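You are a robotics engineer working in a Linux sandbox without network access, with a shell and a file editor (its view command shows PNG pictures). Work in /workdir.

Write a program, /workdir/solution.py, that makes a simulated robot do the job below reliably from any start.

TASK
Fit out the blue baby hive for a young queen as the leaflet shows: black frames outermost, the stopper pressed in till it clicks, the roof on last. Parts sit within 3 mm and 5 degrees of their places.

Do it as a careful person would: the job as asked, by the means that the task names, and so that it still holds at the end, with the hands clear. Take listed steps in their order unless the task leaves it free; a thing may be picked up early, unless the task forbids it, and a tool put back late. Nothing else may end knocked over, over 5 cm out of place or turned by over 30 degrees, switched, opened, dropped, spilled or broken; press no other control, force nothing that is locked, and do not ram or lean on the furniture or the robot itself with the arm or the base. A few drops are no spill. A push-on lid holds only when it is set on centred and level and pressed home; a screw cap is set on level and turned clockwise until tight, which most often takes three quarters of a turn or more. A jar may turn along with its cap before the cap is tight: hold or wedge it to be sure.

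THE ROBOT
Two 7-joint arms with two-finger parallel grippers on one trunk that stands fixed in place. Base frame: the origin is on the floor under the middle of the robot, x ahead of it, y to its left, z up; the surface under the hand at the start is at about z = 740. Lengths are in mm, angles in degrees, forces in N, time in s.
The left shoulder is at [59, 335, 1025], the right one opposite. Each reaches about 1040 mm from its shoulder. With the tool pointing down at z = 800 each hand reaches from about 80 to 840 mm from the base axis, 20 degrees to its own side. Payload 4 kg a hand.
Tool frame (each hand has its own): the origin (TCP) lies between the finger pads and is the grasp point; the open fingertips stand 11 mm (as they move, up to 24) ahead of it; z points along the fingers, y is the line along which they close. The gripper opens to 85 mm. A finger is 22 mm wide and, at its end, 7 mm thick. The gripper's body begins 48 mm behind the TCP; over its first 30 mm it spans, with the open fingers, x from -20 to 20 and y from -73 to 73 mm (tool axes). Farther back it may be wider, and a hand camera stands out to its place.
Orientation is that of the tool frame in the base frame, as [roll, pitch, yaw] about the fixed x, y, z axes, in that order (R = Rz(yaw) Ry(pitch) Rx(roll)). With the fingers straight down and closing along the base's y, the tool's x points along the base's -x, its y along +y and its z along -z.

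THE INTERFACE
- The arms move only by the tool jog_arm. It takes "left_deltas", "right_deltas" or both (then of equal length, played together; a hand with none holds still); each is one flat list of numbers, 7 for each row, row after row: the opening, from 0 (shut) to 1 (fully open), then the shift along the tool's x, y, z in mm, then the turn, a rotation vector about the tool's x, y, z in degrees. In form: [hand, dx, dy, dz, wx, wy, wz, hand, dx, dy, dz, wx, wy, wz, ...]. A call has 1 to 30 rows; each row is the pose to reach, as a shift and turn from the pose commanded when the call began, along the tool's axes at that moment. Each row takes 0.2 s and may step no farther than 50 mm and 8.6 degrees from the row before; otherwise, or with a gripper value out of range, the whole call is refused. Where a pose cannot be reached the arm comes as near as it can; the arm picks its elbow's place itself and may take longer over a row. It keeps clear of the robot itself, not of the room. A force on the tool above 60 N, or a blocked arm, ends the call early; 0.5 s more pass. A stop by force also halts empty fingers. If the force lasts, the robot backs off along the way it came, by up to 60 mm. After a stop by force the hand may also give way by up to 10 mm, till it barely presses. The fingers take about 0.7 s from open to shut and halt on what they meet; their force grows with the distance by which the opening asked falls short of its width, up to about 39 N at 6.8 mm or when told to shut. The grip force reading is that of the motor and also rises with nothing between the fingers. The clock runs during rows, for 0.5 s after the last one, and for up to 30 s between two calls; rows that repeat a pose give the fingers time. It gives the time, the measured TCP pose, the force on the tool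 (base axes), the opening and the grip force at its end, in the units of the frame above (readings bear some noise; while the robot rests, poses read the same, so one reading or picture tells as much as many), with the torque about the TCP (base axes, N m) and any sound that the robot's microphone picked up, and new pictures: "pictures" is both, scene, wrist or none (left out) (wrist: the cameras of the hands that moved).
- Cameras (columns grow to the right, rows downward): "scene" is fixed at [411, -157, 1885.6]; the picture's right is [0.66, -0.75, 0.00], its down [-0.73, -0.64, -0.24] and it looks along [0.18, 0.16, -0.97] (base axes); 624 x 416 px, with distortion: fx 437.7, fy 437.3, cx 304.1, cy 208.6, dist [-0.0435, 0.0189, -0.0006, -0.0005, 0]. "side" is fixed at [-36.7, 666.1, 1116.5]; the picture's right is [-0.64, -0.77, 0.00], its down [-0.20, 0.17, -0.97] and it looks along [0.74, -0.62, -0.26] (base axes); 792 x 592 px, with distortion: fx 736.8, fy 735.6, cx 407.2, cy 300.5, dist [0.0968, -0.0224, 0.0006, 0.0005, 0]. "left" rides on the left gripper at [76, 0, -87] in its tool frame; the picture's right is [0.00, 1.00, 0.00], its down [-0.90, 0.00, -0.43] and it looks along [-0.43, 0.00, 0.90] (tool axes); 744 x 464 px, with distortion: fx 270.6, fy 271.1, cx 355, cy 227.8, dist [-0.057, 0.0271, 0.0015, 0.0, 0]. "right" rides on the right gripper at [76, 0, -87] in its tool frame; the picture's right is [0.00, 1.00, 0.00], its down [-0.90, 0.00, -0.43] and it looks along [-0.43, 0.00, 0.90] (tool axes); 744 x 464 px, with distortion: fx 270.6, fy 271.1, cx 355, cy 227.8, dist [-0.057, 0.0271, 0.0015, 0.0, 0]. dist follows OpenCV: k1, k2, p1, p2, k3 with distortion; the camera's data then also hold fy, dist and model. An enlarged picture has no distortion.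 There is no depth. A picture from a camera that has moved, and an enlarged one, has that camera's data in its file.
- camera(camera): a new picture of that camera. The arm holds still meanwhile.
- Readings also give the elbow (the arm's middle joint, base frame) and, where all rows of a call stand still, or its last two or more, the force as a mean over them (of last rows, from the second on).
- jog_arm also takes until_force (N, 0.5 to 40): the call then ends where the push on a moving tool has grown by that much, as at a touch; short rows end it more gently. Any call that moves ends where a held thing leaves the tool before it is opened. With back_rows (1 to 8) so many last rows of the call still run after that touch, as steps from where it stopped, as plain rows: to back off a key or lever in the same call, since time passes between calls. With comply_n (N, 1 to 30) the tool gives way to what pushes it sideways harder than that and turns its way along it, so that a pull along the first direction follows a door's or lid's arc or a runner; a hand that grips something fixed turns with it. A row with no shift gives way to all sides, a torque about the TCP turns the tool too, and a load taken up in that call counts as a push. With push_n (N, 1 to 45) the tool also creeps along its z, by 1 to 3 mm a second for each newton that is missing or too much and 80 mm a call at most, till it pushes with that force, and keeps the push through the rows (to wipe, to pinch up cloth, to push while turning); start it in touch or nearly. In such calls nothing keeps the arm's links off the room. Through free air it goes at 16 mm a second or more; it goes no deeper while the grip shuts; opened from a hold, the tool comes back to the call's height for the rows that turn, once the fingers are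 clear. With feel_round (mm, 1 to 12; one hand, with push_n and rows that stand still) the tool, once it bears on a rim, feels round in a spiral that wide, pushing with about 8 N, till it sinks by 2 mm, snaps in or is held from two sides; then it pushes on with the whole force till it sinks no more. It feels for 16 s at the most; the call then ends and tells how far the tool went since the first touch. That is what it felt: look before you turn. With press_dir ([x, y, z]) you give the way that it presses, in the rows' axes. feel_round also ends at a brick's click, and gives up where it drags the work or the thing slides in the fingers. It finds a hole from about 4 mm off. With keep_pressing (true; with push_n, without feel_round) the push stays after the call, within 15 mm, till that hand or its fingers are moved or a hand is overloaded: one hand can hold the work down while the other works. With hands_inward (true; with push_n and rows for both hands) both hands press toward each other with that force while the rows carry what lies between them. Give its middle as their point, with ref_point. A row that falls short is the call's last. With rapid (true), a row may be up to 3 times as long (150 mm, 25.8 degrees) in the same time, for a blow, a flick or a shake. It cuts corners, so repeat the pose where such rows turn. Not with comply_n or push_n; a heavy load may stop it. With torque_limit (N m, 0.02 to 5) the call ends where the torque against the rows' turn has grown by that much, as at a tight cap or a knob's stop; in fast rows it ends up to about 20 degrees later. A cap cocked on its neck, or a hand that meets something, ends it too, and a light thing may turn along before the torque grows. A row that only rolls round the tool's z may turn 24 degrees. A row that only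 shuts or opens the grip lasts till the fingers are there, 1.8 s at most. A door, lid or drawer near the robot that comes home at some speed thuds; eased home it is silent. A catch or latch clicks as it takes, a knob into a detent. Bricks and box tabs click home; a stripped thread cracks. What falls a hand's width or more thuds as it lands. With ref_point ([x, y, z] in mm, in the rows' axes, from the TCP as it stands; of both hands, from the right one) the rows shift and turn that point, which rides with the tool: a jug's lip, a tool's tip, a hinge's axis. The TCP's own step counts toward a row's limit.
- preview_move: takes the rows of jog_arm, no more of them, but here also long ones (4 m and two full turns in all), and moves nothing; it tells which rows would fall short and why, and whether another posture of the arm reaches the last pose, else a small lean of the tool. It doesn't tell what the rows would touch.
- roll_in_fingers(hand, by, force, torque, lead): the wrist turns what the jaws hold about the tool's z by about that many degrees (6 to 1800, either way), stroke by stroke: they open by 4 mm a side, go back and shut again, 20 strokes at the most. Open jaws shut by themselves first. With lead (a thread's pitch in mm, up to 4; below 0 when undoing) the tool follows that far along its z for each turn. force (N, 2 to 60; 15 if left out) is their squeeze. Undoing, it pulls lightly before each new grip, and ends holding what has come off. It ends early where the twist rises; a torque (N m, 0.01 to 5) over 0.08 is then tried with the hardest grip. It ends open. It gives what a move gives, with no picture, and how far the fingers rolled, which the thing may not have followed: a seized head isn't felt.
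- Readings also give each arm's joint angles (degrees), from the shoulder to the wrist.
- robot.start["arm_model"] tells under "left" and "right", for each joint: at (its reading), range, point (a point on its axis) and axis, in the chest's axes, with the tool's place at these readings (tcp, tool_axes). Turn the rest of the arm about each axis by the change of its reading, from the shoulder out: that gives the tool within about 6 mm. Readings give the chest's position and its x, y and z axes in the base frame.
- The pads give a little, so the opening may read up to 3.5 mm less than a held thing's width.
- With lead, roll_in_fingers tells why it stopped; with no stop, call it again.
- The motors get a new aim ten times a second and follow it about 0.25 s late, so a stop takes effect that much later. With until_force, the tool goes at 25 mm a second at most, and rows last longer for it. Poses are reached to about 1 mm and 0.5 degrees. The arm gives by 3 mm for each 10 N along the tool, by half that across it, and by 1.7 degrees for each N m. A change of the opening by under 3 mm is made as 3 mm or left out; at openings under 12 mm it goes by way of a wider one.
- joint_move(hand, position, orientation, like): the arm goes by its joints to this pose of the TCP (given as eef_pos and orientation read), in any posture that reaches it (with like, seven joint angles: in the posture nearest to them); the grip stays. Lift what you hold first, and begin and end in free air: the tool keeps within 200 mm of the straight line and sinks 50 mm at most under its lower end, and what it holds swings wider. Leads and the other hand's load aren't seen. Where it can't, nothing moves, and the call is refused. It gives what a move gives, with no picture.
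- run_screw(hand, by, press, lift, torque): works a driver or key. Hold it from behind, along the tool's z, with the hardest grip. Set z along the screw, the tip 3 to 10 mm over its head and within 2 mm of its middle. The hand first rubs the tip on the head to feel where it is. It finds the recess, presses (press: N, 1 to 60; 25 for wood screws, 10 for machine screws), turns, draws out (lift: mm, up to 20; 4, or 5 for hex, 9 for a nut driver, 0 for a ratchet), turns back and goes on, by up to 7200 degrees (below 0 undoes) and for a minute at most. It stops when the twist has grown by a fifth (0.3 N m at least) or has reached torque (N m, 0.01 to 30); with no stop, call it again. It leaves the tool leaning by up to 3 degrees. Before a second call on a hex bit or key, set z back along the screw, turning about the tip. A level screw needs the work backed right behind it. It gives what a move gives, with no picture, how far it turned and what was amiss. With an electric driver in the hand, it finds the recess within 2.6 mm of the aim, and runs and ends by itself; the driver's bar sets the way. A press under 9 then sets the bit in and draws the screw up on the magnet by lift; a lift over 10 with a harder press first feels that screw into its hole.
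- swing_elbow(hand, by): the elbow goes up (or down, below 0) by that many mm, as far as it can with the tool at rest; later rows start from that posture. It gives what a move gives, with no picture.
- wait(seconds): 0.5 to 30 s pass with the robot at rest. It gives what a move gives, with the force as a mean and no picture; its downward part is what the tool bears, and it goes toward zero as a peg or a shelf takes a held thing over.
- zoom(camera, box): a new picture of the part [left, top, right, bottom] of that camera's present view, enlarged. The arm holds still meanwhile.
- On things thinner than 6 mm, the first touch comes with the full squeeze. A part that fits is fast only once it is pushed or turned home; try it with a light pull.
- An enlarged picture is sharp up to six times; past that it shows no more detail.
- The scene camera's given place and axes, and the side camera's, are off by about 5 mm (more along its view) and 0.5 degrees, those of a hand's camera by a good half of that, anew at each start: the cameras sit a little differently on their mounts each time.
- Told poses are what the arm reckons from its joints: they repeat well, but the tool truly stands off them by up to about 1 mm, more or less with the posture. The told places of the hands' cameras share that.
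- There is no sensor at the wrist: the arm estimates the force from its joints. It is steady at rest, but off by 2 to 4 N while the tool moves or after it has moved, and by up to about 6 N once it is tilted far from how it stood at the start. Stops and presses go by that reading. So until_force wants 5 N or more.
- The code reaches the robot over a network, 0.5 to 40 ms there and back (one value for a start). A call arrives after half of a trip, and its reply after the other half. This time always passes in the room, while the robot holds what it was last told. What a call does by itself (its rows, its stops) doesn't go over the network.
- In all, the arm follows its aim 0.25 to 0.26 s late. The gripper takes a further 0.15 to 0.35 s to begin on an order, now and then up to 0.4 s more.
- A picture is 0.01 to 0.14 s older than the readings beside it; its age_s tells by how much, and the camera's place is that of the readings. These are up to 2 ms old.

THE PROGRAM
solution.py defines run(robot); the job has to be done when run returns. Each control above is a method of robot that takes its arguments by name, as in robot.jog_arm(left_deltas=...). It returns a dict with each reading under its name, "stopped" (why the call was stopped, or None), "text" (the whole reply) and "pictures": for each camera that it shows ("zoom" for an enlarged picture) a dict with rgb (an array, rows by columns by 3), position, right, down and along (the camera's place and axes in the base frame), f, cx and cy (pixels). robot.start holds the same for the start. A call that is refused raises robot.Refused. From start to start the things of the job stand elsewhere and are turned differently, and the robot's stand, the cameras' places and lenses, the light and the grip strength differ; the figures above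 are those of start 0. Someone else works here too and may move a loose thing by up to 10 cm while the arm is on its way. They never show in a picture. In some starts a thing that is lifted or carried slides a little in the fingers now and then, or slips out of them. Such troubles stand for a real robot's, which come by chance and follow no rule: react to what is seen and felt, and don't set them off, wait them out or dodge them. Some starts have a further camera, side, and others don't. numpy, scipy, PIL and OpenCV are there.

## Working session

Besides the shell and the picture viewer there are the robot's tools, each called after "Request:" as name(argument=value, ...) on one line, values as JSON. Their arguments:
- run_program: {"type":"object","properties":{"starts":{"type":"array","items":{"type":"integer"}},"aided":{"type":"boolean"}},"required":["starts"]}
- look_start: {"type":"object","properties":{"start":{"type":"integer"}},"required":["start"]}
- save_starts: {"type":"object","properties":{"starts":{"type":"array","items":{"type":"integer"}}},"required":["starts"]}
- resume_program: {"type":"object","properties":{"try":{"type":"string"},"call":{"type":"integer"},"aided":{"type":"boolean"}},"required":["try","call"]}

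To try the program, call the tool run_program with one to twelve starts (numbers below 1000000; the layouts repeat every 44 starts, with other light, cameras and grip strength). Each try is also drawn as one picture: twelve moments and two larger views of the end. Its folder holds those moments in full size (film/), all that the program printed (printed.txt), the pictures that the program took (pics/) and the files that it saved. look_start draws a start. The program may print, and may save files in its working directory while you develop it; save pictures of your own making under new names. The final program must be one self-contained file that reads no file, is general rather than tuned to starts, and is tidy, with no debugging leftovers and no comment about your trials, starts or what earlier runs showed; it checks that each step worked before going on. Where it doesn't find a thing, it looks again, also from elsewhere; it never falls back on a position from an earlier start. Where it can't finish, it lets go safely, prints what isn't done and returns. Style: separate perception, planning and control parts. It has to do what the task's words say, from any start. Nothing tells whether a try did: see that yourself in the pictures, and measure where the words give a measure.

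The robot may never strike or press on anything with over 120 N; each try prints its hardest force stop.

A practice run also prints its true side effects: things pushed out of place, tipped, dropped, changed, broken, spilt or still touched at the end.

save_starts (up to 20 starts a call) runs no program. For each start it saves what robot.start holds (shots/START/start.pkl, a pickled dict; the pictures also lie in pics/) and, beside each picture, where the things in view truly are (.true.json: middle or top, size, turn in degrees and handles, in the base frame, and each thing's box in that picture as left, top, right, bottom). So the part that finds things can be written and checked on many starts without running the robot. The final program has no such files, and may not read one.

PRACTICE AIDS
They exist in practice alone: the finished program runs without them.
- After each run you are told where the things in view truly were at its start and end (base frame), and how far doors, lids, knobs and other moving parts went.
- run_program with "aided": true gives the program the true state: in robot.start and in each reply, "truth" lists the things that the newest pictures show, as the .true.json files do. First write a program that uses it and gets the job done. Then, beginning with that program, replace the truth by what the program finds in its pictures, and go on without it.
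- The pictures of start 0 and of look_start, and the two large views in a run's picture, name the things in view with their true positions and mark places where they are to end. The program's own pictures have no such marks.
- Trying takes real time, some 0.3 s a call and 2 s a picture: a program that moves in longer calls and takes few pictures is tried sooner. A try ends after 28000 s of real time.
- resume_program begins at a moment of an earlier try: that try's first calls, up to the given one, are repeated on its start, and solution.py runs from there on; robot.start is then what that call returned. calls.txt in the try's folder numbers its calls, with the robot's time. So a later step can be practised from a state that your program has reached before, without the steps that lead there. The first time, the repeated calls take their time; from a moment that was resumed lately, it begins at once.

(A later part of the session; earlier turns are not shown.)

```bash
cd /workdir; cat src/e_plan.py src/f_control.py
```

```text
# ======================================================================
# Planning
# ======================================================================

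SHORTEST_STRETCH, LONGEST_STRETCH = 320.0, 715.0
FULL_OPENING = 85.3


def tool_turn(heading, tilt):
    """A tool with its camera on top, the fingers leaning towards the heading by the tilt."""
    return turn("z", heading) @ turn("y", -tilt) @ turn("x", 180)


class Chain:
    """The kinematics of one arm."""

    def __init__(self, model, chest):
        self.rest, self.limits = np.array(model["at"]), np.array(model["range"])
        self.points = apply(chest, model["point"])
        self.axes = unit(np.array(model["axis"])) @ chest[:3, :3].T
        self.tool = chest @ pose(nearest_rotation(np.transpose(model["tool_axes"])), model["tcp"])
        self.shoulder, self.wrist = self.points[1], apply(inv(self.tool), self.points[5])

    def stretch(self, tool):
        """Distance from shoulder to wrist at a pose of the tool."""
        return np.linalg.norm(apply(tool, self.wrist) - self.shoulder)

    def forward(self, angles):
        turns = Rotation.from_rotvec(self.axes * (angles - self.rest)[:, None], degrees=True)
        link, points, axes = np.eye(4), [], []
        for rotation, point, axis in zip(turns.as_matrix(), self.points, self.axes):
            points.append(apply(link, point))
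            axes.append(link[:3, :3] @ axis)
            link = link @ pose(rotation, point - rotation @ point)
        return link @ self.tool, np.array(points), np.array(axes)

    def solve(self, target, liked):
        """Joint angles for a pose of the tool, near the liked ones."""
        angles = np.array(liked, float)
        for count in range(80):
            tool, points, axes = self.forward(angles)
            error = np.r_[(target[:3, 3] - tool[:3, 3]) / 300,
                          Rotation.from_matrix(target[:3, :3] @ tool[:3, :3].T).as_rotvec()]
            jacobian = np.r_[np.cross(axes, tool[:3, 3] - points).T / 300, axes.T]
            inverse = jacobian.T @ np.linalg.inv(jacobian @ jacobian.T + 1e-3 * np.eye(6))
            step = np.degrees(inverse @ error)
            if count < 60:
                step += 0.3 * (np.eye(7) - inverse @ jacobian) @ (liked - angles)
            step *= min(1.0, 15 / max(abs(step).max(), 1e-9))
            angles = np.clip(angles + step, self.limits[:, 0] + 2, self.limits[:, 1] - 2)
        return angles


@dataclass(frozen=True)
class Grip:
    """A way to hold a part: where the pads' lowest corner lies in it, and how wide it is there.

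    A soft part must not be squeezed.
    """
    corner: tuple
    width: float
    tilts: tuple = (40, 35, 45, 30, 50)
    heading: float = 90.0
    soft: bool = False

    def tool(self, tilt):
        """The tool's pose in the part's frame."""
        corner = shift(11 * np.sign(tilt), 0, -finger_reach(self.width))
        return shift(*self.corner) @ tool_turn(self.heading, tilt) @ corner

    @property
    def across(self):
        """The line in the part along which the jaws close."""
        return tool_turn(self.heading, 0)[:3, 1]

    @property
    def approach_opening(self):
        return self.width + 14

    @property
    def release_opening(self):
        return max(self.width + 5, 13)

    @property
    def closings(self):
        """The openings to ask for, one after another, till the jaws hold."""
        return self.width - np.arange(0.6, 4.5, 0.3) if self.soft else [0.0]

    def centred(self, hold):
        """A part's pose in the tool, squared up and centred as the jaws do it."""
        level = Rotation.from_rotvec(np.cross(hold[:3, :3] @ self.across, (0, 1, 0))).as_matrix()
        rotation = level @ hold[:3, :3]
        return pose(rotation, apply(hold, self.corner) * (1, 0, 1) - rotation @ self.corner)

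    def play(self, slide, swing):
        """The spread of a held part that may slide between the pads and swing about their line."""
        across = abs(self.across)
        return np.r_[0.8 * across + slide * (1 - across), swing * across + 0.8 * (1 - across)]


@dataclass(eq=False)
class Step:
    """One line of the leaflet. Gates are offsets from the place at which the part is aligned."""
    part: Thing
    grip: Grip
    base: Thing
    place: np.ndarray
    gates: tuple

    def target(self, offset=(0.0, 0.0, 0.0)):
        return self.base.pose @ shift(*offset) @ self.place


def leaflet(scene):
    """The steps of the job, in their order."""
    def over(*heights):
        return tuple((0.0, 0.0, height) for height in heights)

    hive, black = scene.hive, scene.black_frames
    steps = [Step(scene.excluder, Grip((0, 0, 80), 4), hive, shift(74.2, 0, 10), over(130, 111)),
             Step(scene.feeder, Grip((-4, 0, 84), 6, (40, 45, 35, 50), 0), hive,
                  shift(99.5, 0, 10), ((-3, 0, 130), (-3, 0, 111), (-0.5, 0, 56)))]
    steps += [Step(fondant, Grip((0, 0, 60), 21, soft=True), scene.feeder, shift(0, 22 * side, 3),
                   ((-1, 3 * side, 127), (0, side, 73)))
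              for fondant, side in zip(scene.fondants, (1, -1))]
    steps += [Step(frame, Grip((0, 0, 74), 18), hive, shift(x, 0, 20), over(120, 26))
              for frame, x in zip([black[0], *scene.comb_frames, black[1]], NOTCH_X)]
    steps += [Step(slide, Grip((0, -23, 35), 12), hive, shift(x, -65.3, 11),
                   ((0, -12, 129), (0, -4, 42), (0, 0, 36)))
              for slide, x in zip((scene.entrance, scene.vent), both(GUIDE_X))]
    return steps + [
        Step(scene.cover, Grip((0, 0, 7.5), 16, (35, 30, 40, 25, 45)), hive, shift(z=106), over(34, 15)),
        Step(scene.stopper, Grip((0, 0, 8), 32, (30, 25, 35, 40, 45)), scene.cover,
             upright(FEED_HOLE_X, 0, 0, 35), over(34, 12)),
        Step(scene.roof, Grip((0, 0, 41.5), 18, (10, 20, 30, 40, 50, 60), 180), hive,
             shift(z=ROOF_Z), over(140 - ROOF_Z, 121 - ROOF_Z))]


def gripper_at(tool, opening):
    return Thing("gripper", gripper_shape(round(opening)), tool)


def release_height(tool, openings, obstacles, margin=1.2):
    """By how much a tool has to stay above a pose for its fingers to clear the obstacles."""
    for height in np.arange(0.0, 70.0):
        grippers = [gripper_at(shift(z=height) @ tool, opening) for opening in openings]
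        if all(clearance(gripper, obstacles) >= margin for gripper in grippers):
            return height
    return 70.0


def strain(chain, tools, spare=0.0):
    """By how many mm the worst of some poses lies outside an arm's easy reach."""
    stretches = [chain.stretch(tool) for tool in tools]
    return max(0.0, spare + max(max(stretches) - LONGEST_STRETCH, SHORTEST_STRETCH - min(stretches)))


def choose_tilt(chain, grip, poses, obstacles):
    """The grip's first tilt that is clear at the first of a part's poses and reaches them all."""
    def cost(tilt):
        tools = [part_pose @ grip.tool(tilt) for part_pose in poses]
        room = clearance(gripper_at(tools[0], grip.approach_opening), obstacles)
        return strain(chain, tools) + 20 * max(0.0, 2.0 - room)

    return min(grip.tilts, key=cost)


def plan_hive_pose(scene, steps, chains, origin):
    """The pose nearest to the hive's present one at which the arms reach all places.

    It stays near the hive's origin, clear of the other things and no farther back than it was.
    """
    hive, demands = scene.hive, []
    places = {step.part: step.place for step in leaflet(scene)}
    for step, chain in zip(steps, chains):
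        place = places.get(step.base, np.eye(4)) @ shift(*step.gates[0]) @ step.place
        tools = [step.grip.tool(tilt) for tilt in step.grip.tilts]
        demands.append((chain, np.array([apply(place @ tool, chain.wrist) for tool in tools]),
                        np.array([chain.stretch(step.part.pose @ tool) for tool in tools])))

    def cost(trial):
        needs = [np.maximum(np.linalg.norm(apply(trial, wrists) - chain.shoulder, axis=1), picks).min()
                 for chain, wrists, picks in demands]
        distance, angle = gap(hive.pose, trial)
        return sum(max(0.0, need - LONGEST_STRETCH) for need in needs) + 0.03 * distance + 0.08 * angle

    fixed = [other for other in scene.others(hive) if clearance(hive, [other]) > -3]
    grasps = [gripper_at(step.part.pose @ step.grip.tool(step.grip.tilts[0]), step.grip.approach_opening)
              for step in steps]
    spaces = [(things, min(room, clearance(hive, things))) for things, room in ((fixed, 15), (grasps, 8))]
    back = max(hive.at(origin).box()[:, 0].max(), hive.box()[:, 0].max()) + 3
    offsets = [(x, y) for x, y in product(range(-40, 41, 8), repeat=2) if np.hypot(x, y) <= 40]
    trials = [shift(x, y) @ origin @ turn("z", yaw) for x, y in offsets for yaw in range(-21, 22, 3)]
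    for trial in sorted([hive.pose] + trials, key=cost):
        moved = hive.at(trial)
        if moved.box()[:, 0].max() <= back and all(clearance(moved, things) >= room - 0.5
                                                   for things, room in spaces):
            return trial
    return hive.pose


# ======================================================================
# Control
# ======================================================================

TRAVEL_Z = TABLE_Z + 140.0
LIKED_POSTURE = (-45.0, 40.0, -70.0, 110.0, 85.0, 45.0, -75.0)
MOST_ROWS = 30
SIGHT_TILT = 15.0
LIGHT_GRIP = 1.5


class Trouble(Exception):
    """Something keeps a step from being finished."""


class Slipped(Trouble):
    """A part has left the fingers."""


def eased_path(start, end, step):
    """Poses from start to end, slow at both ends, no more than a step (mm) apart."""
    distance, angle = gap(start, end)
    count = int(np.ceil(1.6 * max(distance / step, angle / min(8.0, step / 4), 0.5)))
    twist = to_twist(inv(start) @ end)
    shares = (1 - np.cos(np.pi * np.arange(1, count + 1) / count)) / 2
    return [start @ from_twist(share * twist) for share in shares] + [end]


class Arm:
    """One arm with its gripper and its camera."""

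    def __init__(self, robot, readings, hand):
        self.robot, self.readings, self.hand = robot, readings, hand
        self.side = 1 if hand == "left" else -1
        chest = pose(nearest_rotation(np.transpose(readings["chest axes"])),
                     readings["chest position"])
        self.chain = Chain(readings["arm_model"][hand], chest)
        self.lens = readings["pictures"][hand]
        self.camera = inv(self.pose) @ camera_pose(self.lens)
        self.mount, self.bias = np.eye(4), np.eye(4)
        self.home = shift(520, 340 * self.side, 1040) @ tool_turn(0, 40)
        self.aim = self.pose
        self.opening = FULL_OPENING
        self.load, self.hold, self.held_width = None, None, None
        self.partner = None

    def read(self, name):
        return self.readings[f"{self.hand}_{name}"]

    @property
    def pose(self):
        rotation = Rotation.from_euler("xyz", self.read("orientation"), degrees=True)
        return pose(rotation.as_matrix(), self.read("eef_pos"))

    @property
    def width(self):
        return self.read("gripper_width")

    def gripper(self):
        return gripper_at(self.pose, self.width)

    def grip_force(self):
        """The grip force; a light one as the mean of several readings."""
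        forces = [self.read("gripper_force")]
        while len(forces) < 3 and np.mean(forces) < 2 * LIGHT_GRIP:
            self.readings.update(self.robot.wait(seconds=0.5))
            forces.append(self.read("gripper_force"))
        return np.mean(forces)

    def spans(self, width):
        """Whether the jaws stand as they would on something that wide."""
        return max(0.3, width - 4.5) < self.width < width + 2

    def tool_for(self, target):
        """The pose of the tool that brings the load to a target."""
        return target @ inv(self.hold)

    def _note(self, reply):
        self.readings.update(reply)
        if self.load is None:
            return
        self.load.pose = self.pose @ self.hold
        pressing = self.read("gripper_force") > 0.6 or self.grip_force() > 0.4
        if not (pressing and self.spans(self.held_width)):
            part, self.load, self.aim = self.load, None, self.pose
            raise Slipped(f"the {part.name} slipped out of the fingers")

    def _play(self, path, **options):
        """Plays poses as rows; tells whether all of them ran."""
        for first in range(0, len(path), MOST_ROWS):
            poses, back = path[first:first + MOST_ROWS], inv(self.aim)
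            rows = [float(value) for target in poses
                    for value in (self.opening / FULL_OPENING, *to_twist(back @ target))]
            reply = self.robot.jog_arm(**{f"{self.hand}_deltas": rows}, **options)
            self.aim = poses[-1]
            self._note(reply)
            if reply["stopped"]:
                self.aim = self.pose
                return False
        return True

    def move(self, *targets, step=45.0, touch=None):
        """Goes straight to each target, or to a touch of that many newtons; tells if it arrived."""
        path = []
        for target in targets:
            path += eased_path(path[-1] if path else self.aim, target, step)
        ran = self._play(path, **({"until_force": touch} if touch else {}))
        distance, angle = gap(self.pose, targets[-1])
        return ran and distance < 3 and angle < 2

    def set_opening(self, opening):
        if opening != self.opening:
            self.opening = opening
            self._play([self.aim] * 3)

    def take(self, part, grip):
        """Shuts the fingers on a part and keeps track of it; tells whether they caught it."""
        for opening in grip.closings:
            self.set_opening(opening)
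            if self.spans(grip.width) and self.grip_force() > LIGHT_GRIP:
                self.load, self.held_width = part, grip.width
                self.hold = grip.centred(inv(self.pose) @ part.pose)
                return True
            self.set_opening(grip.release_opening)
        return False

    def let_go(self, opening):
        self.load = None
        self.set_opening(opening)

    def raised(self, tool):
        """The pose over this one at which gripper and load pass over everything."""
        moving = [gripper_at(tool, self.width)]
        if self.load:
            moving.append(Thing("load", self.load.shape, tool @ self.hold))
        return shift(z=max(0.0, TRAVEL_Z - min(map(lowest, moving)))) @ tool

    def swing(self, target):
        """Goes through free air by the joints, into a posture with room to work."""
        angles = Rotation.from_matrix(target[:3, :3]).as_euler("xyz", degrees=True)
        posture = self.chain.solve(target, LIKED_POSTURE)
        self._note(self.robot.joint_move(hand=self.hand, position=target[:3, 3].tolist(),
                                         orientation=angles.tolist(), like=posture.tolist()))
        self.aim = target if gap(self.pose, target)[0] < 2 else self.pose

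    def cramped(self):
        angles, (low, high) = np.array(self.read("joint angles")), self.chain.limits.T
        return np.delete(np.minimum(angles - low, high - angles), 3).min() < 12

    def travel(self, target):
        """Goes up, across and down to a target."""
        step = 30.0 if self.load else 45.0
        start, over = self.raised(self.aim), self.raised(target)
        if gap(start, over)[1] < 75 or self.load:
            if self.move(start, over, step=step) and not self.cramped():
                return self.move(target, step=step)
            self.aim = self.pose
        self.move(shift(z=60) @ self.raised(self.aim), step=step)
        self.swing(shift(z=60) @ over)
        return self.move(target, step=step)

    def viewpoint(self, target, distance, heading, elevation):
        """The tool's pose for a look at a point, past the fingers and within easy reach.

        The camera looks along the heading, about so many degrees off the vertical.
        """
        def looking(angle):
            tool = tool_turn(heading, angle + SIGHT_TILT)
            ray = apply(tool_turn(heading, angle), UP)
            return shift(*(target - distance * ray - apply(tool, self.camera[:3, 3]))) @ tool

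        tools = [looking(elevation + change) for change in sorted(range(-30, 41, 5), key=abs)]
        return min(tools, key=lambda tool: strain(self.chain, [tool], spare=25))

    def bearing(self, point):
        """The heading from the shoulder to a point."""
        x, y, _ = point - self.chain.shoulder
        return np.degrees(np.arctan2(y, x))

    def _frame(self, points):
        """The box in the camera's picture that holds the points."""
        size = np.array(self.lens["rgb"].shape[1::-1])
        if points is None:
            return [0, 0, *size.tolist()]
        local = apply(inv(self.pose @ self.camera), points)
        flat = local[:, :2] / np.maximum(local[:, 2:], 10.0)
        spread = np.minimum((flat ** 2).sum(1, keepdims=True), 3.0)
        first, second = self.lens["dist"][:2] if "dist" in self.lens else (0.0, 0.0)
        pixels = flat * (1 + first * spread + second * spread ** 2) * self.lens["f"]
        pixels = np.clip(pixels + (self.lens["cx"], self.lens["cy"]), 0, size)
        low, high = pixels.min(0), pixels.max(0)
        half = size / 2 * np.clip(((high - low + 24) / size).max(), 0.2, 1.0)
        middle = np.clip((low + high) / 2, half, size - half)
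        return np.rint(np.r_[middle - half, middle + half]).astype(int).tolist()

    def look(self, points=None):
        """A view that is enlarged to the points; without points, all that the camera shows."""
        reply = self.robot.zoom(camera=self.hand, box=self._frame(points))
        return View(reply["pictures"]["zoom"], self.mount, [self.gripper(), self.partner.gripper()])
```

```bash
cd /workdir; cat src/g_job.py; cat dev/build.py dev/hooks.py dev/trace.py dev/resume.py dev/off.py dev/ov.py
```

```text
# ======================================================================
# The job
# ======================================================================

TOUCH = 6.0
PLACE_TOLERANCE = (2.4, 3.5)
DITHER = ((0, 0), (0, 0), (0, 0.7), (0, -0.7), (0.7, 0), (-0.7, 0), (0.8, 0.8), (-0.8, -0.8))


def around(point, reach):
    return (point[0] - reach, point[0] + reach), (point[1] - reach, point[1] + reach)


class Job:
    def __init__(self, robot):
        readings = dict(robot.start)
        self.left, self.right = Arm(robot, readings, "left"), Arm(robot, readings, "right")
        self.left.partner, self.right.partner = self.right, self.left
        self.scene = Scene()
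        self.steps = leaflet(self.scene)
        self.done = []
        self.hive_origin = None

    def worker(self, step):
        return self.right if step.part in self.scene.top_parts else self.left

    # ---------------------------------------------------------------- finding things

    def park(self, arm):
        if gap(arm.aim, arm.home)[0] > 5:
            arm.travel(arm.home)

    def overview(self, arm, spot, turned_by=0.0):
        """Two views of the table round a spot, from places side by side."""
        spot = np.r_[spot[:2], TABLE_Z + 40]
        middle = arm.viewpoint(spot, 350, arm.bearing(spot) / 2 + turned_by, 10)
        corners = spot + np.array(list(product(both(170), both(200), (-40, 60))))
        views = []
        for aside in both(70 * arm.side):
            arm.travel(middle @ shift(y=aside))
            views.append(arm.look(corners))
        return views

    def find(self, arm, things, spot, spread=STANDING):
        """Searches round a spot, then from other sides and farther off, till all things are found."""
        missing = list(things)
        for x, y, turned_by in ((0, 0, 0), (0, 0, 35), (0, 130, 0), (0, -130, 0), (110, 0, 0), (-110, 0, 0)):
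            middle = np.add(spot[:2], (x, y))
            views = self.overview(arm, middle, arm.side * turned_by)
            missing = [thing for thing in missing
                       if not self.scene.search(views, thing, around(middle, 220), spread)]
            if not missing:
                return
        raise Trouble(f"the {missing[0].name} was not found")

    def calibrate(self, arm):
        """Finds how the hand's camera sits on its mount, from several views of the hive."""
        hive, sightings = self.scene.hive, []
        for heading, elevation, distance in ((-55, 40, 300), (-20, 12, 230), (15, 45, 280), (-10, 25, 340)):
            arm.travel(arm.viewpoint(hive.points((0, 0, 90)), distance, arm.side * heading, elevation))
            view = arm.look(hive.box(8))
            if not self.scene.confirm([view], hive, ROUGHLY):
                self.find(arm, [hive], hive.middle(), ROUGHLY)
                return self.calibrate(arm)
            sightings.append((view.told, inv(view.pose) @ hive.pose))
        arm.mount = mount_error(sightings, hive)

    def survey(self):
        scene = self.scene
        for arm in (self.left, self.right):
            arm.set_opening(FULL_OPENING)
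            arm.swing(arm.home)
        self.find(self.right, [scene.hive], (700, 0), ROUGHLY)
        self.calibrate(self.right)
        self.find(self.right, scene.top_parts, scene.hive.middle() * (0, 1, 0) + (680, -350, 0))
        self.park(self.right)
        self.calibrate(self.left)
        self.find(self.left, [scene.board, *scene.inner_parts], (670, 300))
        for part in scene.inner_parts + scene.top_parts:
            if part.symmetry < 360:
                part.face(yaw_of(scene.hive.pose))
        poses = sorted((fondant.pose for fondant in scene.fondants), key=lambda found: found[0, 3])
        for fondant, found in zip(scene.fondants, poses):
            fondant.pose = found
        self.hive_origin = scene.hive.pose

    def sight(self, arm, thing, tool):
        """Measures a thing from aside and from above a grasp; tells whether it is still there."""
        views = []
        for aside in (80.0 * arm.side, 0.0):
            arm.travel(arm.raised(shift(z=40) @ thing.pose @ tool) @ shift(y=aside))
            views.append(arm.look(thing.box(20)))
            if not self.scene.confirm(views, thing):
                return False
        return True

    # ---------------------------------------------------------------- drawing the hive within reach

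    def draw_hive_near(self):
        scene, hive = self.scene, self.scene.hive
        steps = [step for step in self.steps if step not in self.done]
        chains = [self.worker(step).chain for step in steps]
        for _ in range(3):
            goal = plan_hive_pose(scene, steps, chains, self.hive_origin)
            ends = {end: np.linalg.norm(apply(goal, (end, 0, 0)) - hive.points((end, 0, 0)))
                    for end in both(121)}
            end = max(ends, key=ends.get)
            if ends[end] < 10:
                return
            arm, grip = self.left if end < 0 else self.right, Grip((end, 0, 98), 10)
            self.park(arm.partner)
            tool = grip.tool(choose_tilt(arm.chain, grip, [hive.pose, goal], scene.others(hive)))
            if not self.sight(arm, hive, tool):
                self.find(arm, [hive], hive.middle())
                continue
            arm.set_opening(grip.approach_opening)
            if arm.move(hive.pose @ tool, touch=TOUCH):
                arm.set_opening(0)
                arm.move(goal @ tool, step=8)
                hive.pose = goal
                arm.set_opening(grip.approach_opening)
            arm.move(arm.raised(shift(z=40) @ arm.aim), step=15)
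            arm.set_opening(FULL_OPENING)
            view = arm.look()
            if not scene.confirm([view], hive, SHOVED):
                self.find(arm, [hive], hive.middle())

    # ---------------------------------------------------------------- picking up

    def pick(self, step):
        arm, part, grip, scene = self.worker(step), step.part, step.grip, self.scene
        for _ in range(5):
            if part.symmetry < 360:
                part.face(yaw_of(step.target()))
            poses = [part.pose, step.target(step.gates[0])]
            tool = grip.tool(choose_tilt(arm.chain, grip, poses, scene.others(part)))
            arm.set_opening(FULL_OPENING)
            if not self.sight(arm, part, tool):
                self.find(arm, [part], part.middle())
                continue
            arm.set_opening(grip.approach_opening)
            if arm.move(part.pose @ tool, touch=TOUCH):
                if arm.take(part, grip):
                    scene.seats.pop(part, None)
                    arm.move(shift(z=25) @ arm.aim, step=10)
                    return
                arm.set_opening(grip.approach_opening)
            arm.move(arm.raised(shift(z=40) @ arm.aim), step=15)
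        raise Trouble(f"the {part.name} could not be picked up")

    # ---------------------------------------------------------------- putting in place

    def look_together(self, arm, own, points):
        """Adds the idle hand's view to a hand's own views and measures the hive in them."""
        watcher = arm.partner
        watching = watcher.look(points)
        watching.pose = watcher.bias @ watching.pose
        change = self.scene.register(own, watching)
        if change is None:
            raise Trouble("the hive is not where it was")
        watcher.bias, watching.pose = change @ watcher.bias, change @ watching.pose
        return own + [watching]

    def post(self, arm):
        """Brings the idle hand to where it sees the hive from the side."""
        hive, watcher = self.scene.hive, arm.partner
        heading = yaw_of(hive.pose) + 90 - watcher.side * 63
        target = watcher.viewpoint(hive.points((-20 * watcher.side, 0, 120)), 360, heading, 58)
        distance, angle = gap(watcher.aim, target)
        if distance > 25 or angle > 8:
            watcher.set_opening(FULL_OPENING)
            watcher.travel(target)
            arm.travel(arm.viewpoint(hive.points((0, 0, RIM_Z)), 220, yaw_of(hive.pose) + 90, 15))
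            self.look_together(arm, [arm.look(hive.box(10))], hive.box(25))

    def sense(self, step):
        """Measures the held part and what takes it, with the cameras of both hands."""
        arm, part, grip, scene = self.worker(step), step.part, step.grip, self.scene
        part.pose = arm.pose @ grip.centred(arm.hold)
        points = np.r_[part.box(10), scene.hive.box()]
        views = self.look_together(arm, [arm.look(points)], points)
        if step.base is not scene.hive:
            scene.track(views, step.base, NUDGED, least=0.7)
        if not scene.track(views, part, grip.play(2, 2), grip.play(6, 8)):
            raise Trouble(f"the {part.name} is not where it was in the fingers")
        if part.symmetry < 1:
            part.face(yaw_of(arm.pose @ arm.hold))
        arm.hold = inv(arm.pose) @ part.pose

    def align(self, step, gate):
        arm = self.worker(step)
        for _ in range(4):
            self.sense(step)
            distance, angle = gap(step.part.pose, step.target(gate))
            if distance < 1.2 and angle < 0.8:
                return
            arm.move(arm.tool_for(step.target(gate)), step=10, touch=TOUCH)
            if gate == step.gates[0] and distance < 5 and angle < 3:
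                return

    def lower(self, step, offset, last_gate):
        """Lowers the part to an offset from its place, trying again wherever it catches."""
        arm = self.worker(step)
        for x, y in DITHER:
            overshoot = 0.0 if offset[2] else 1.0
            arm.move(arm.tool_for(step.target(np.add(offset, (x, y, -overshoot)))), step=10, touch=TOUCH)
            if step.grip.soft:
                self.sense(step)
            height = (inv(step.target(offset)) @ step.part.pose)[2, 3]
            if height < (3.0 if offset[2] else 1.5):
                return
            back = np.r_[last_gate[:2], min(offset[2] + height + 6, last_gate[2])]
            arm.move(shift(z=4) @ arm.aim, step=10)
            arm.move(arm.tool_for(step.target(back)), step=10, touch=TOUCH)
            self.align(step, tuple(back))
        raise Trouble(f"the {step.part.name} does not go into its place")

    def place(self, step):
        arm, part, grip, scene = self.worker(step), step.part, step.grip, self.scene
        arm.travel(arm.tool_for(step.target(step.gates[0])))
        self.align(step, step.gates[0])
        for gate in step.gates[1:]:
            arm.move(arm.tool_for(step.target(gate)), step=10, touch=TOUCH)
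            self.align(step, gate)
        drop = release_height(arm.tool_for(step.target()), (grip.width, grip.release_opening),
                              scene.others(part))
        if part is scene.stopper:
            self.press_stopper(step)
        else:
            self.lower(step, (0, 0, drop), step.gates[-1])
        arm.let_go(grip.release_opening)
        arm.move(arm.raised(shift(z=40) @ arm.aim), step=12)
        arm.set_opening(FULL_OPENING)
        return drop

    def press_stopper(self, step):
        arm = self.worker(step)
        arm.move(arm.tool_for(step.target((0, 0, -1))), step=5, touch=TOUCH)
        self.sense(step)
        start = arm.aim
        for force in (10, 20, 30, 40, 48):
            push = inv(start)[:3, :3] @ (-force * UP)
            arm.move(start @ shift(*(push * (0.15, 0.15, 0.3))), step=2)
            self.sense(step)
        arm.move(start, step=3)

    def inspect(self, step, drop):
        """Looks at a part that was let go; tells whether it sits in its place."""
        arm, part, scene = self.worker(step), step.part, self.scene
        placed = part.at(step.target())
        top = placed.points(part.shape.centre * (1, 1, 0) + part.shape.high * UP)
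        heading = yaw_of(placed.pose) + step.grip.heading
        middle = arm.raised(arm.viewpoint(top, 200, heading, 15))
        views = []
        for aside in both(40 * arm.side):
            arm.move(arm.raised(arm.aim), middle @ shift(y=aside))
            views.append(arm.look(np.r_[placed.box(20), scene.hive.box()]))
        part.pose = placed.pose
        views = self.look_together(arm, views, scene.hive.box(25))
        if step.base is not scene.hive:
            scene.track(views, step.base, NUDGED, least=0.6)
        guesses = [step.target((0, 0, height)) for height in np.arange(0, drop + 6, 6)]
        found = best_match(views, part, guesses, scene.others(part), SETTLED)
        if found is None:
            return False
        part.pose = found
        if part.symmetry < 360:
            part.face(yaw_of(step.target()))
        middle = shift(*part.shape.centre)
        distance, angle = gap(step.target() @ middle, part.pose @ middle)
        scene.seat(part, step.base)
        return distance < PLACE_TOLERANCE[0] and angle < PLACE_TOLERANCE[1]

    def fit_part(self, step):
        self.post(self.worker(step))
        self.pick(step)
        drop = self.place(step)
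        self.inspect(step, drop)
        self.done.append(step)

    def run(self):
        self.survey()
        self.draw_hive_near()
        for step in self.steps[len(self.done):]:
            self.fit_part(step)
        for arm in (self.left, self.right):
            self.park(arm)


def run(robot):
    Job(robot).run()
"""python3 dev/build.py [extra.py ...] [RUN:CALL] : concatenates src + dev hooks into solution.py; 'final' for no hooks"""
import sys,glob
src=''.join(open(f).read() for f in sorted(glob.glob('/workdir/src/[a-z]_*.py')))
if sys.argv[1:]!=['final']:
    for f in ['hooks.py']+sys.argv[1:]:
        if ':' in f:
            run,call=f.split(':'); d=sorted(glob.glob('/workdir/runs/'+run+'*'))[-1]
            src+='\n\nSTATE = '+open(f'{d}/state_{call}.txt').read()+f'\nDEV["calls"] = {call}\n'+open('/workdir/dev/resume.py').read()
        else: src+='\n\n'+open('/workdir/dev/'+f).read()
open('/workdir/solution.py','w').write(src)
compile(src,'solution.py','exec'); print(len(src.splitlines()),'lines')
# ---------------- development hooks ----------------
import pickle, time, os, traceback
np.set_printoptions(suppress=True, linewidth=220, precision=2)
DEV = dict(n=0, calls=0, views=[], truth={}, t0=time.process_time())
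def P(M): return '[%.1f %.1f %.1f | %.1f %.1f %.1f]' % (*M[:3, 3], *Rotation.from_matrix(M[:3, :3]).as_euler('xyz', degrees=True))
def log(*a): print('c%d v%d' % (DEV['calls'], DEV['n']), *a)
class Spy:
    def __init__(s, r): s.r = r; s.start = r.start; s.Refused = r.Refused
    def __getattr__(s, name):
        f = getattr(s.r, name)
        def g(**kw):
            DEV['calls'] += 1
            r = f(**kw)
            for t in r.get('truth', []) or []: DEV['truth'].setdefault(t['name'], []).append((DEV['calls'], t))
            DEV['last_truth'] = r.get('truth')
            if name not in ('zoom', 'camera', 'preview_move'):
                h = kw.get('hand') or ('left' if 'left_deltas' in kw else 'right')
                extra = {k: v for k, v in r.items() if not k.startswith(('left_', 'right_', 'chest')) and 'joints allow' not in k and k not in ('text', 't', 'pictures', 'stopped', 'truth')}
                print('   .c%d' % DEV['calls'], name[:5], h[0], 't%.0f' % r['t'], r[h + '_eef_pos'], 'w', r[h + '_gripper_width'], r[h + '_gripper_force'], 'F', r[h + '_ft_force'], 'q', [round(x) for x in r[h + '_joint angles']], {k: v for k, v in kw.items() if k in ('until_force', 'push_n')} or '', r['stopped'] or '', extra or '')
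            return r
        return g
_look = Arm.look
def look(s, points=None):
    v = _look(s, points); DEV['n'] += 1; v.n = DEV['n']; v.hand = s.hand
    v.rec = dict(n=v.n, call=DEV['calls'], hand=s.hand, jpg=cv2.imencode('.jpg', v.image.astype(np.uint8), [cv2.IMWRITE_JPEG_QUALITY, 96, cv2.IMWRITE_JPEG_SAMPLING_FACTOR, cv2.IMWRITE_JPEG_SAMPLING_FACTOR_444])[1], told=v.told, pose=v.pose.copy(), f=v.focal, c=v.principal, tools=[(a.pose, a.width) for a in (s, s.partner)], truth=DEV.get('last_truth'), before=snapshot(), after=None)
    DEV['views'].append((v.rec, v)); flush(4); return v
Arm.look = look
def shape_name(sh): return [k for k, x in globals().items() if x is sh and k.isupper()][0]
def snapshot():
    job = DEV.get('job')
    return [(t.name, shape_name(t.shape), t.pose.copy()) for t in job.scene.known()] if job else []
def mark(views):
    for v in views:
        if hasattr(v, 'rec'): v.rec['after'] = snapshot(); v.rec['pose_after'] = v.pose.copy()
def flush(keep):
    while len(DEV['views']) > keep:
        rec, v = DEV['views'].pop(0)
        with open('views.pkl', 'ab') as f: pickle.dump(rec, f)
def dev_run(robot, main):
    import sys
    out = sys.stdout; sys.stdout = open('log.txt', 'w', buffering=1)
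    try: main(Spy(robot))
    except Exception: traceback.print_exc(file=sys.stdout); traceback.print_exc(file=out, limit=-3)
    finally:
        flush(0); log('cpu', time.process_time() - DEV['t0']); sys.stdout.close(); sys.stdout = out
        print(''.join(l for l in open('log.txt') if l.startswith(('!', 'Not done', 'Done')))[-900:])
def E_(e): return '%.2f/%.2f/%d' % (e.edges, e.colour, e.length)
def wrapm(cls, name, after=None, before=None):
    f = getattr(cls, name)
    def g(s, *a, **k):
        if before: before(s, *a, **k)
        r = f(s, *a, **k)
        if after: after(r, s, *a, **k)
        return r
    setattr(cls, name, g)
def rel(step): return to_twist(inv(step.target()) @ step.part.pose)
def a_confirm(r, s, views, thing, *a): mark(views); log('confirm', thing.name, r, P(thing.pose), E_(evidence(views[-1:], thing, s.known())))
def a_search(r, s, views, thing, *a): mark(views); log('search', thing.name, r and P(thing.pose), r and E_(evidence(views, thing, s.known())))
def a_track(r, s, views, thing, *a, **k):
    mark(views); log('track', thing.name, r, [E_(evidence([v], thing, s.known())) for v in views], P(thing.pose) if thing is s.hive else '')
wrapm(Scene, 'confirm', a_confirm); wrapm(Scene, 'search', a_search); wrapm(Scene, 'track', a_track)
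wrapm(Job, 'sense', lambda r, s, step, *a: log('  sense', step.part.name, rel(step), 'bias', to_twist(inv(s.scene.hive.pose) @ s.worker(step).partner.bias @ s.scene.hive.pose), 'hold', P(inv(s.worker(step).hold))))
wrapm(Job, 'inspect', lambda r, s, step, drop: (log('inspect', step.part.name, r, 'drop', drop, rel(step)), r or print('! inspect failed', step.part.name, rel(step))))
wrapm(Job, 'calibrate', lambda r, s, arm: log('mount', arm.hand, to_twist(arm.mount), P(s.scene.hive.pose)))
def save_state(s, step=None):
    sc = s.scene; allt = [sc.hive, sc.board, *sc.inner_parts, *sc.top_parts]
    st = dict(poses=[None if t.pose is None else t.pose.tolist() for t in allt], seats=[(allt.index(p), allt.index(b), r.tolist()) for p, (b, r) in sc.seats.items()], done=[s.steps.index(x) for x in s.done], origin=s.hive_origin.tolist(), arms=[(a.mount.tolist(), a.aim.tolist(), a.opening, a.camera.tolist(), a.bias.tolist()) for a in (s.left, s.right)], start={k: v for k, v in DEV['start'].items() if k in ('arm_model',)}, lens={h: {k: (np.asarray(v).tolist()) for k, v in DEV['start']['pictures'][h].items() if k != 'rgb'} for h in ('left', 'right')})
    open('state_%d.txt' % DEV['calls'], 'w').write(repr(st))
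wrapm(Job, 'fit_part', before=lambda s, step: (log('======', step.part.name), save_state(s)))
wrapm(Job, '__init__', lambda r, s, robot: DEV.update(job=s, start=robot.start))
_plan = plan_hive_pose
def plan_hive_pose(scene, *a):
    r = _plan(scene, *a); log('hive plan', P(scene.hive.pose), '->', P(r)); return r
_run = run
def run(robot): dev_run(robot, _run)
def restore(robot):
    start = dict(robot.start); start.update(STATE['start'])
    start['pictures'] = {h: dict(l, rgb=np.zeros((464, 744, 3), np.uint8)) for h, l in STATE['lens'].items()}
    if 'left_eef_pos' not in start:
        start = {**robot.wait(seconds=0.5), **start}
    robot.start = start
    s = Job(robot); sc = s.scene; allt = [sc.hive, sc.board, *sc.inner_parts, *sc.top_parts]
    for t, p in zip(allt, STATE['poses']): t.pose = None if p is None else np.array(p)
    for p, b, r in STATE['seats']: sc.seats[allt[p]] = allt[b], np.array(r)
    s.done = [s.steps[i] for i in STATE['done']]; s.hive_origin = np.array(STATE['origin'])
    for a, (m, aim, o, cam, *b) in zip((s.left, s.right), STATE['arms']): a.mount, a.aim, a.opening, a.camera, a.bias = np.array(m), np.array(aim), o, np.array(cam), np.array(b[0]) if b else np.eye(4)
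    return s
def resumed(robot):
    s = restore(robot); s.survey = lambda: None; s.draw_hive_near = lambda: None
    globals().get('experiment', Job.run)(s)
def run(robot): dev_run(robot, resumed)
import time,pickle,sys,json,glob,os
exec(''.join(open(f).read() for f in sorted(glob.glob('/workdir/src/[a-z]_*.py'))))
exec(open('/workdir/dev/show.py').read())
np.set_printoptions(suppress=True,linewidth=220,precision=2)
def P(M): return '[%.1f %.1f %.1f | %.1f %.1f %.1f]' % (*M[:3, 3], *Rotation.from_matrix(M[:3, :3]).as_euler('xyz', degrees=True))
def E(e): return '%.2f/%.2f/%d'%(e.edges,e.colour,e.length)
def rundir(k): return k if os.path.isdir(k) else sorted(glob.glob('/workdir/runs/'+k))[-1]
def records(run):
    out={}
    with open(rundir(run)+'/views.pkl','rb') as f:
        while True:
            try: r=pickle.load(f)
            except EOFError: break
            out[r['n']]=r
    return out
def V(r,after=False):
    t=r['told']
    v=View(dict(rgb=cv2.imdecode(r['jpg'],1),right=t[:3,0],down=t[:3,1],along=t[:3,2],position=t[:3,3],f=r['f'],cx=r['c'][0],cy=r['c'][1]),np.eye(4),[gripper_at(p,w) for p,w in r['tools']])
    v.pose=r['pose_after'] if after and r.get('after') else r['pose']; v.n=r['n']; return v
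def things(r,after=True): return [Thing(n,globals()[s],p) for n,s,p in (r['after'] if after and r.get('after') else r['before'])]
"""ov.py run cols n...   env RAW=1 no overlay, SC scale"""
exec(open('/workdir/dev/off.py').read())
R=records(sys.argv[1]); ims=[]
for n in map(int,sys.argv[3:]):
    v=V(R[n],True); th=things(R[n]); ims.append(overlay(v,[] if os.environ.get('RAW') else th,th,gamma=float(os.environ.get('G',.8)),label='v%d c%d %s'%(n,R[n]['call'],R[n]['hand'])))
sheet(ims,int(sys.argv[2]),sc=float(os.environ.get('SC',1)))
```

View /workdir/start0/pics/000_scene.png

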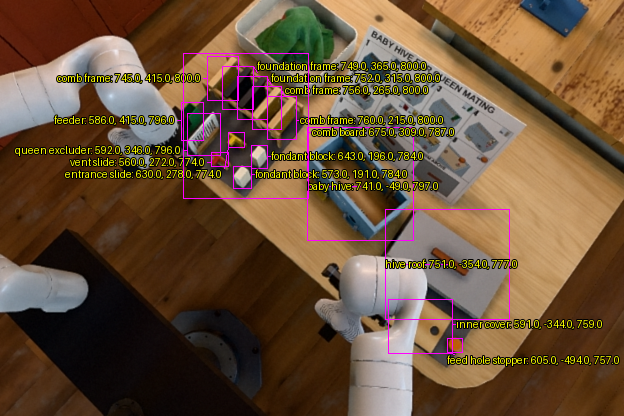

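```bash
cd /workdir; ls; ls runs; ls runs/015_start1; cat dev/show.py; grep -v '^   \.' runs/015_start1/log.txt | grep -v 'track hive' | tail -50
```

```text
dev
m.png
pics
runs
shots
solution.py
src
start0
002_start0
003_start0
004_start0
005_start6
006_start0
007_start0
008_start0
008_start13
008_start15
008_start2
008_start7
008_start9
009_start1
010_start1
011_start1
011_start3
012_start1
013_start1
014_start1
015_start1
015_start3
015_start4
calls.txt
film
film.png
log.txt
pics
printed.txt
solution.py
state_129.txt
state_165.txt
state_203.txt
state_233.txt
state_62.txt
state_95.txt
views.pkl
from PIL import Image
np.set_printoptions(suppress=True,linewidth=200)
def overlay(v,things,others,gamma=.7,label=''):
    im=(255*(v.image/255)**gamma).astype(np.uint8)
    for t in things:
        o=Outline(v,t,others,5000)
        for u in np.round(v.project(t.points(o.points))).astype(int): im[u[1],u[0]]=(255,0,255); im[u[1],u[0]+1]=(255,0,255)
    if label: cv2.putText(im,label,(3,14),0,.5,(255,0,255))
    return im
def sheet(ims,cols=2,name='/workdir/m.png',sc=1):
    if sc!=1: ims=[cv2.resize(i,None,fx=sc,fy=sc,interpolation=cv2.INTER_AREA) for i in ims]
    rows=[ims[i:i+cols] for i in range(0,len(ims),cols)]
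    W=Image.new('RGB',(max(sum(i.shape[1]+2 for i in r) for r in rows),sum(max(i.shape[0] for i in r)+2 for r in rows))); y=0
    for r in rows:
        x=0
        for i in r: W.paste(Image.fromarray(i),(x,y)); x+=i.shape[1]+2
        y+=max(i.shape[0] for i in r)+2
    W.save(name)
c254 v84   sense comb frame [ 0.65  0.12 25.73  0.2  -0.32  0.18] bias [ 1.05  0.25  1.6  -0.19 -0.09 -0.16] hold [-0.6 -5.7 99.1 | 179.3 -38.2 90.6]
c259 v86 track comb frame True ['0.88/1.00/369', '0.55/0.88/879'] 
c259 v86   sense comb frame [ 0.05  0.21  8.86  0.09 -0.02  0.24] bias [ 0.97  0.2   1.73 -0.21 -0.06 -0.15] hold [-0.4 -5.8 99.1 | 179.4 -38.1 90.4]
c264 v88 track comb frame True ['0.87/1.00/381', '0.52/0.87/876'] 
c264 v88   sense comb frame [-0.71 -0.29  8.35 -0.36  0.91 -0.09] bias [ 1.2   0.46  1.61 -0.18 -0.06 -0.14] hold [-1.0 -6.5 98.8 | 178.2 -38.6 91.1]
c267 v90 track comb frame True ['0.87/1.00/384', '0.52/0.87/876'] 
c267 v90   sense comb frame [ 0.18 -0.01  8.24  0.03  0.12 -0.15] bias [ 1.2   0.02  1.66 -0.24 -0.06 -0.14] hold [-0.9 -6.4 98.6 | 178.4 -38.5 91.0]
c272 v92 track comb frame True ['0.88/1.00/381', '0.53/0.88/876'] 
c272 v92   sense comb frame [-0.06  0.12  8.83  0.09 -0.42 -0.11] bias [ 1.09  0.46  1.71 -0.21 -0.06 -0.14] hold [-0.9 -6.5 98.9 | 178.8 -38.3 90.6]
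c277 v94 track comb frame True ['0.87/1.00/360', '0.52/0.87/840'] 
c277 v94   sense comb frame [ 0.07 -1.18  8.6  -0.26 -0.2  -0.06] bias [ 1.06  0.02  1.84 -0.24 -0.07 -0.16] hold [-0.6 -6.2 98.6 | 178.8 -38.2 90.7]
c282 v96 track comb frame True ['0.89/1.00/384', '0.60/0.85/849'] 
c282 v96   sense comb frame [ 1.24 -0.32  9.05  0.28 -0.56 -0.11] bias [ 1.19  0.11  1.53 -0.22 -0.05 -0.15] hold [-0.7 -6.0 98.7 | 179.2 -37.7 90.4]
c285 v98 track comb frame True ['0.91/1.00/384', '0.64/0.88/873'] 
c285 v98   sense comb frame [ 0.19  0.23  8.76  0.22 -0.22 -0.11] bias [ 0.95 -0.06  1.8  -0.22 -0.02 -0.14] hold [-0.7 -5.7 98.4 | 179.3 -37.4 90.3]
c290 v100 track comb frame True ['0.90/1.00/372', '0.57/0.86/849'] 
c290 v100   sense comb frame [-1.22 -0.47  9.18  0.11  0.62  0.01] bias [ 1.16  0.32  1.68 -0.21 -0.04 -0.15] hold [-1.0 -5.9 98.6 | 178.5 -37.2 90.8]
c293 v102 track comb frame True ['0.89/1.00/366', '0.58/0.86/855'] 
c293 v102   sense comb frame [-0.19 -0.99  8.73 -0.17 -0.02  0.04] bias [ 1.31  0.23  1.68 -0.26 -0.05 -0.16] hold [-1.2 -6.0 98.7 | 178.5 -37.4 90.8]
c296 v104 track comb frame True ['0.89/1.00/360', '0.57/0.87/855'] 
c296 v104   sense comb frame [ 0.38 -1.15  8.86 -0.34 -0.39  0.06] bias [ 1.3   0.21  1.62 -0.25 -0.05 -0.15] hold [-1.1 -6.0 98.7 | 179.0 -37.5 90.5]
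c299 v106 track comb frame True ['0.88/1.00/360', '0.60/0.88/870'] 
c299 v106   sense comb frame [ 0.2  -0.27  9.77  0.23 -0.31 -0.02] bias [ 0.94  0.22  1.76 -0.23 -0.05 -0.13] hold [-0.4 -6.1 98.5 | 179.2 -37.3 90.4]
c304 v108 track comb frame True ['0.87/1.00/363', '0.59/0.88/852'] 
c304 v108   sense comb frame [-0.22  0.7   8.38  0.61  0.35  0.05] bias [ 0.9   0.16  1.83 -0.24 -0.04 -0.13] hold [-0.6 -5.5 98.6 | 178.5 -36.8 90.8]
c309 v110 track comb frame True ['0.92/1.00/384', '0.52/0.86/879'] 
c309 v110   sense comb frame [ 1.56  0.86  8.77  0.4  -0.8   0.06] bias [ 0.92  0.12  1.69 -0.25 -0.04 -0.13] hold [-0.7 -5.4 99.0 | 179.3 -36.4 90.3]
c312 v112 track comb frame True ['0.88/1.00/369', '0.56/0.88/888'] 
c312 v112   sense comb frame [-0.79  0.    8.64 -0.27  0.57  0.02] bias [ 1.32  0.16  1.63 -0.23 -0.08 -0.13] hold [-1.3 -5.4 99.1 | 178.5 -36.7 90.8]
Traceback (most recent call last):
  File "solution.py", line 1609, in dev_run
    try: main(Spy(robot))
         ~~~~^^^^^^^^^^^^
  File "solution.py", line 1565, in run
    Job(robot).run()
    ~~~~~~~~~~~~~~^^
  File "solution.py", line 1559, in run
    self.fit_part(step)
    ~~~~~~~~~~~~~^^^^^^
  File "solution.py", line 1621, in g
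    r = f(s, *a, **k)
  File "solution.py", line 1551, in fit_part
    drop = self.place(step)
  File "solution.py", line 1504, in place
    self.lower(step, (0, 0, drop), step.gates[-1])
    ~~~~~~~~~~^^^^^^^^^^^^^^^^^^^^^^^^^^^^^^^^^^^^
  File "solution.py", line 1490, in lower
    raise Trouble(f"the {step.part.name} does not go into its place")
<run_path>.Trouble: the comb frame does not go into its place
c312 v112 cpu 67.414547234
```

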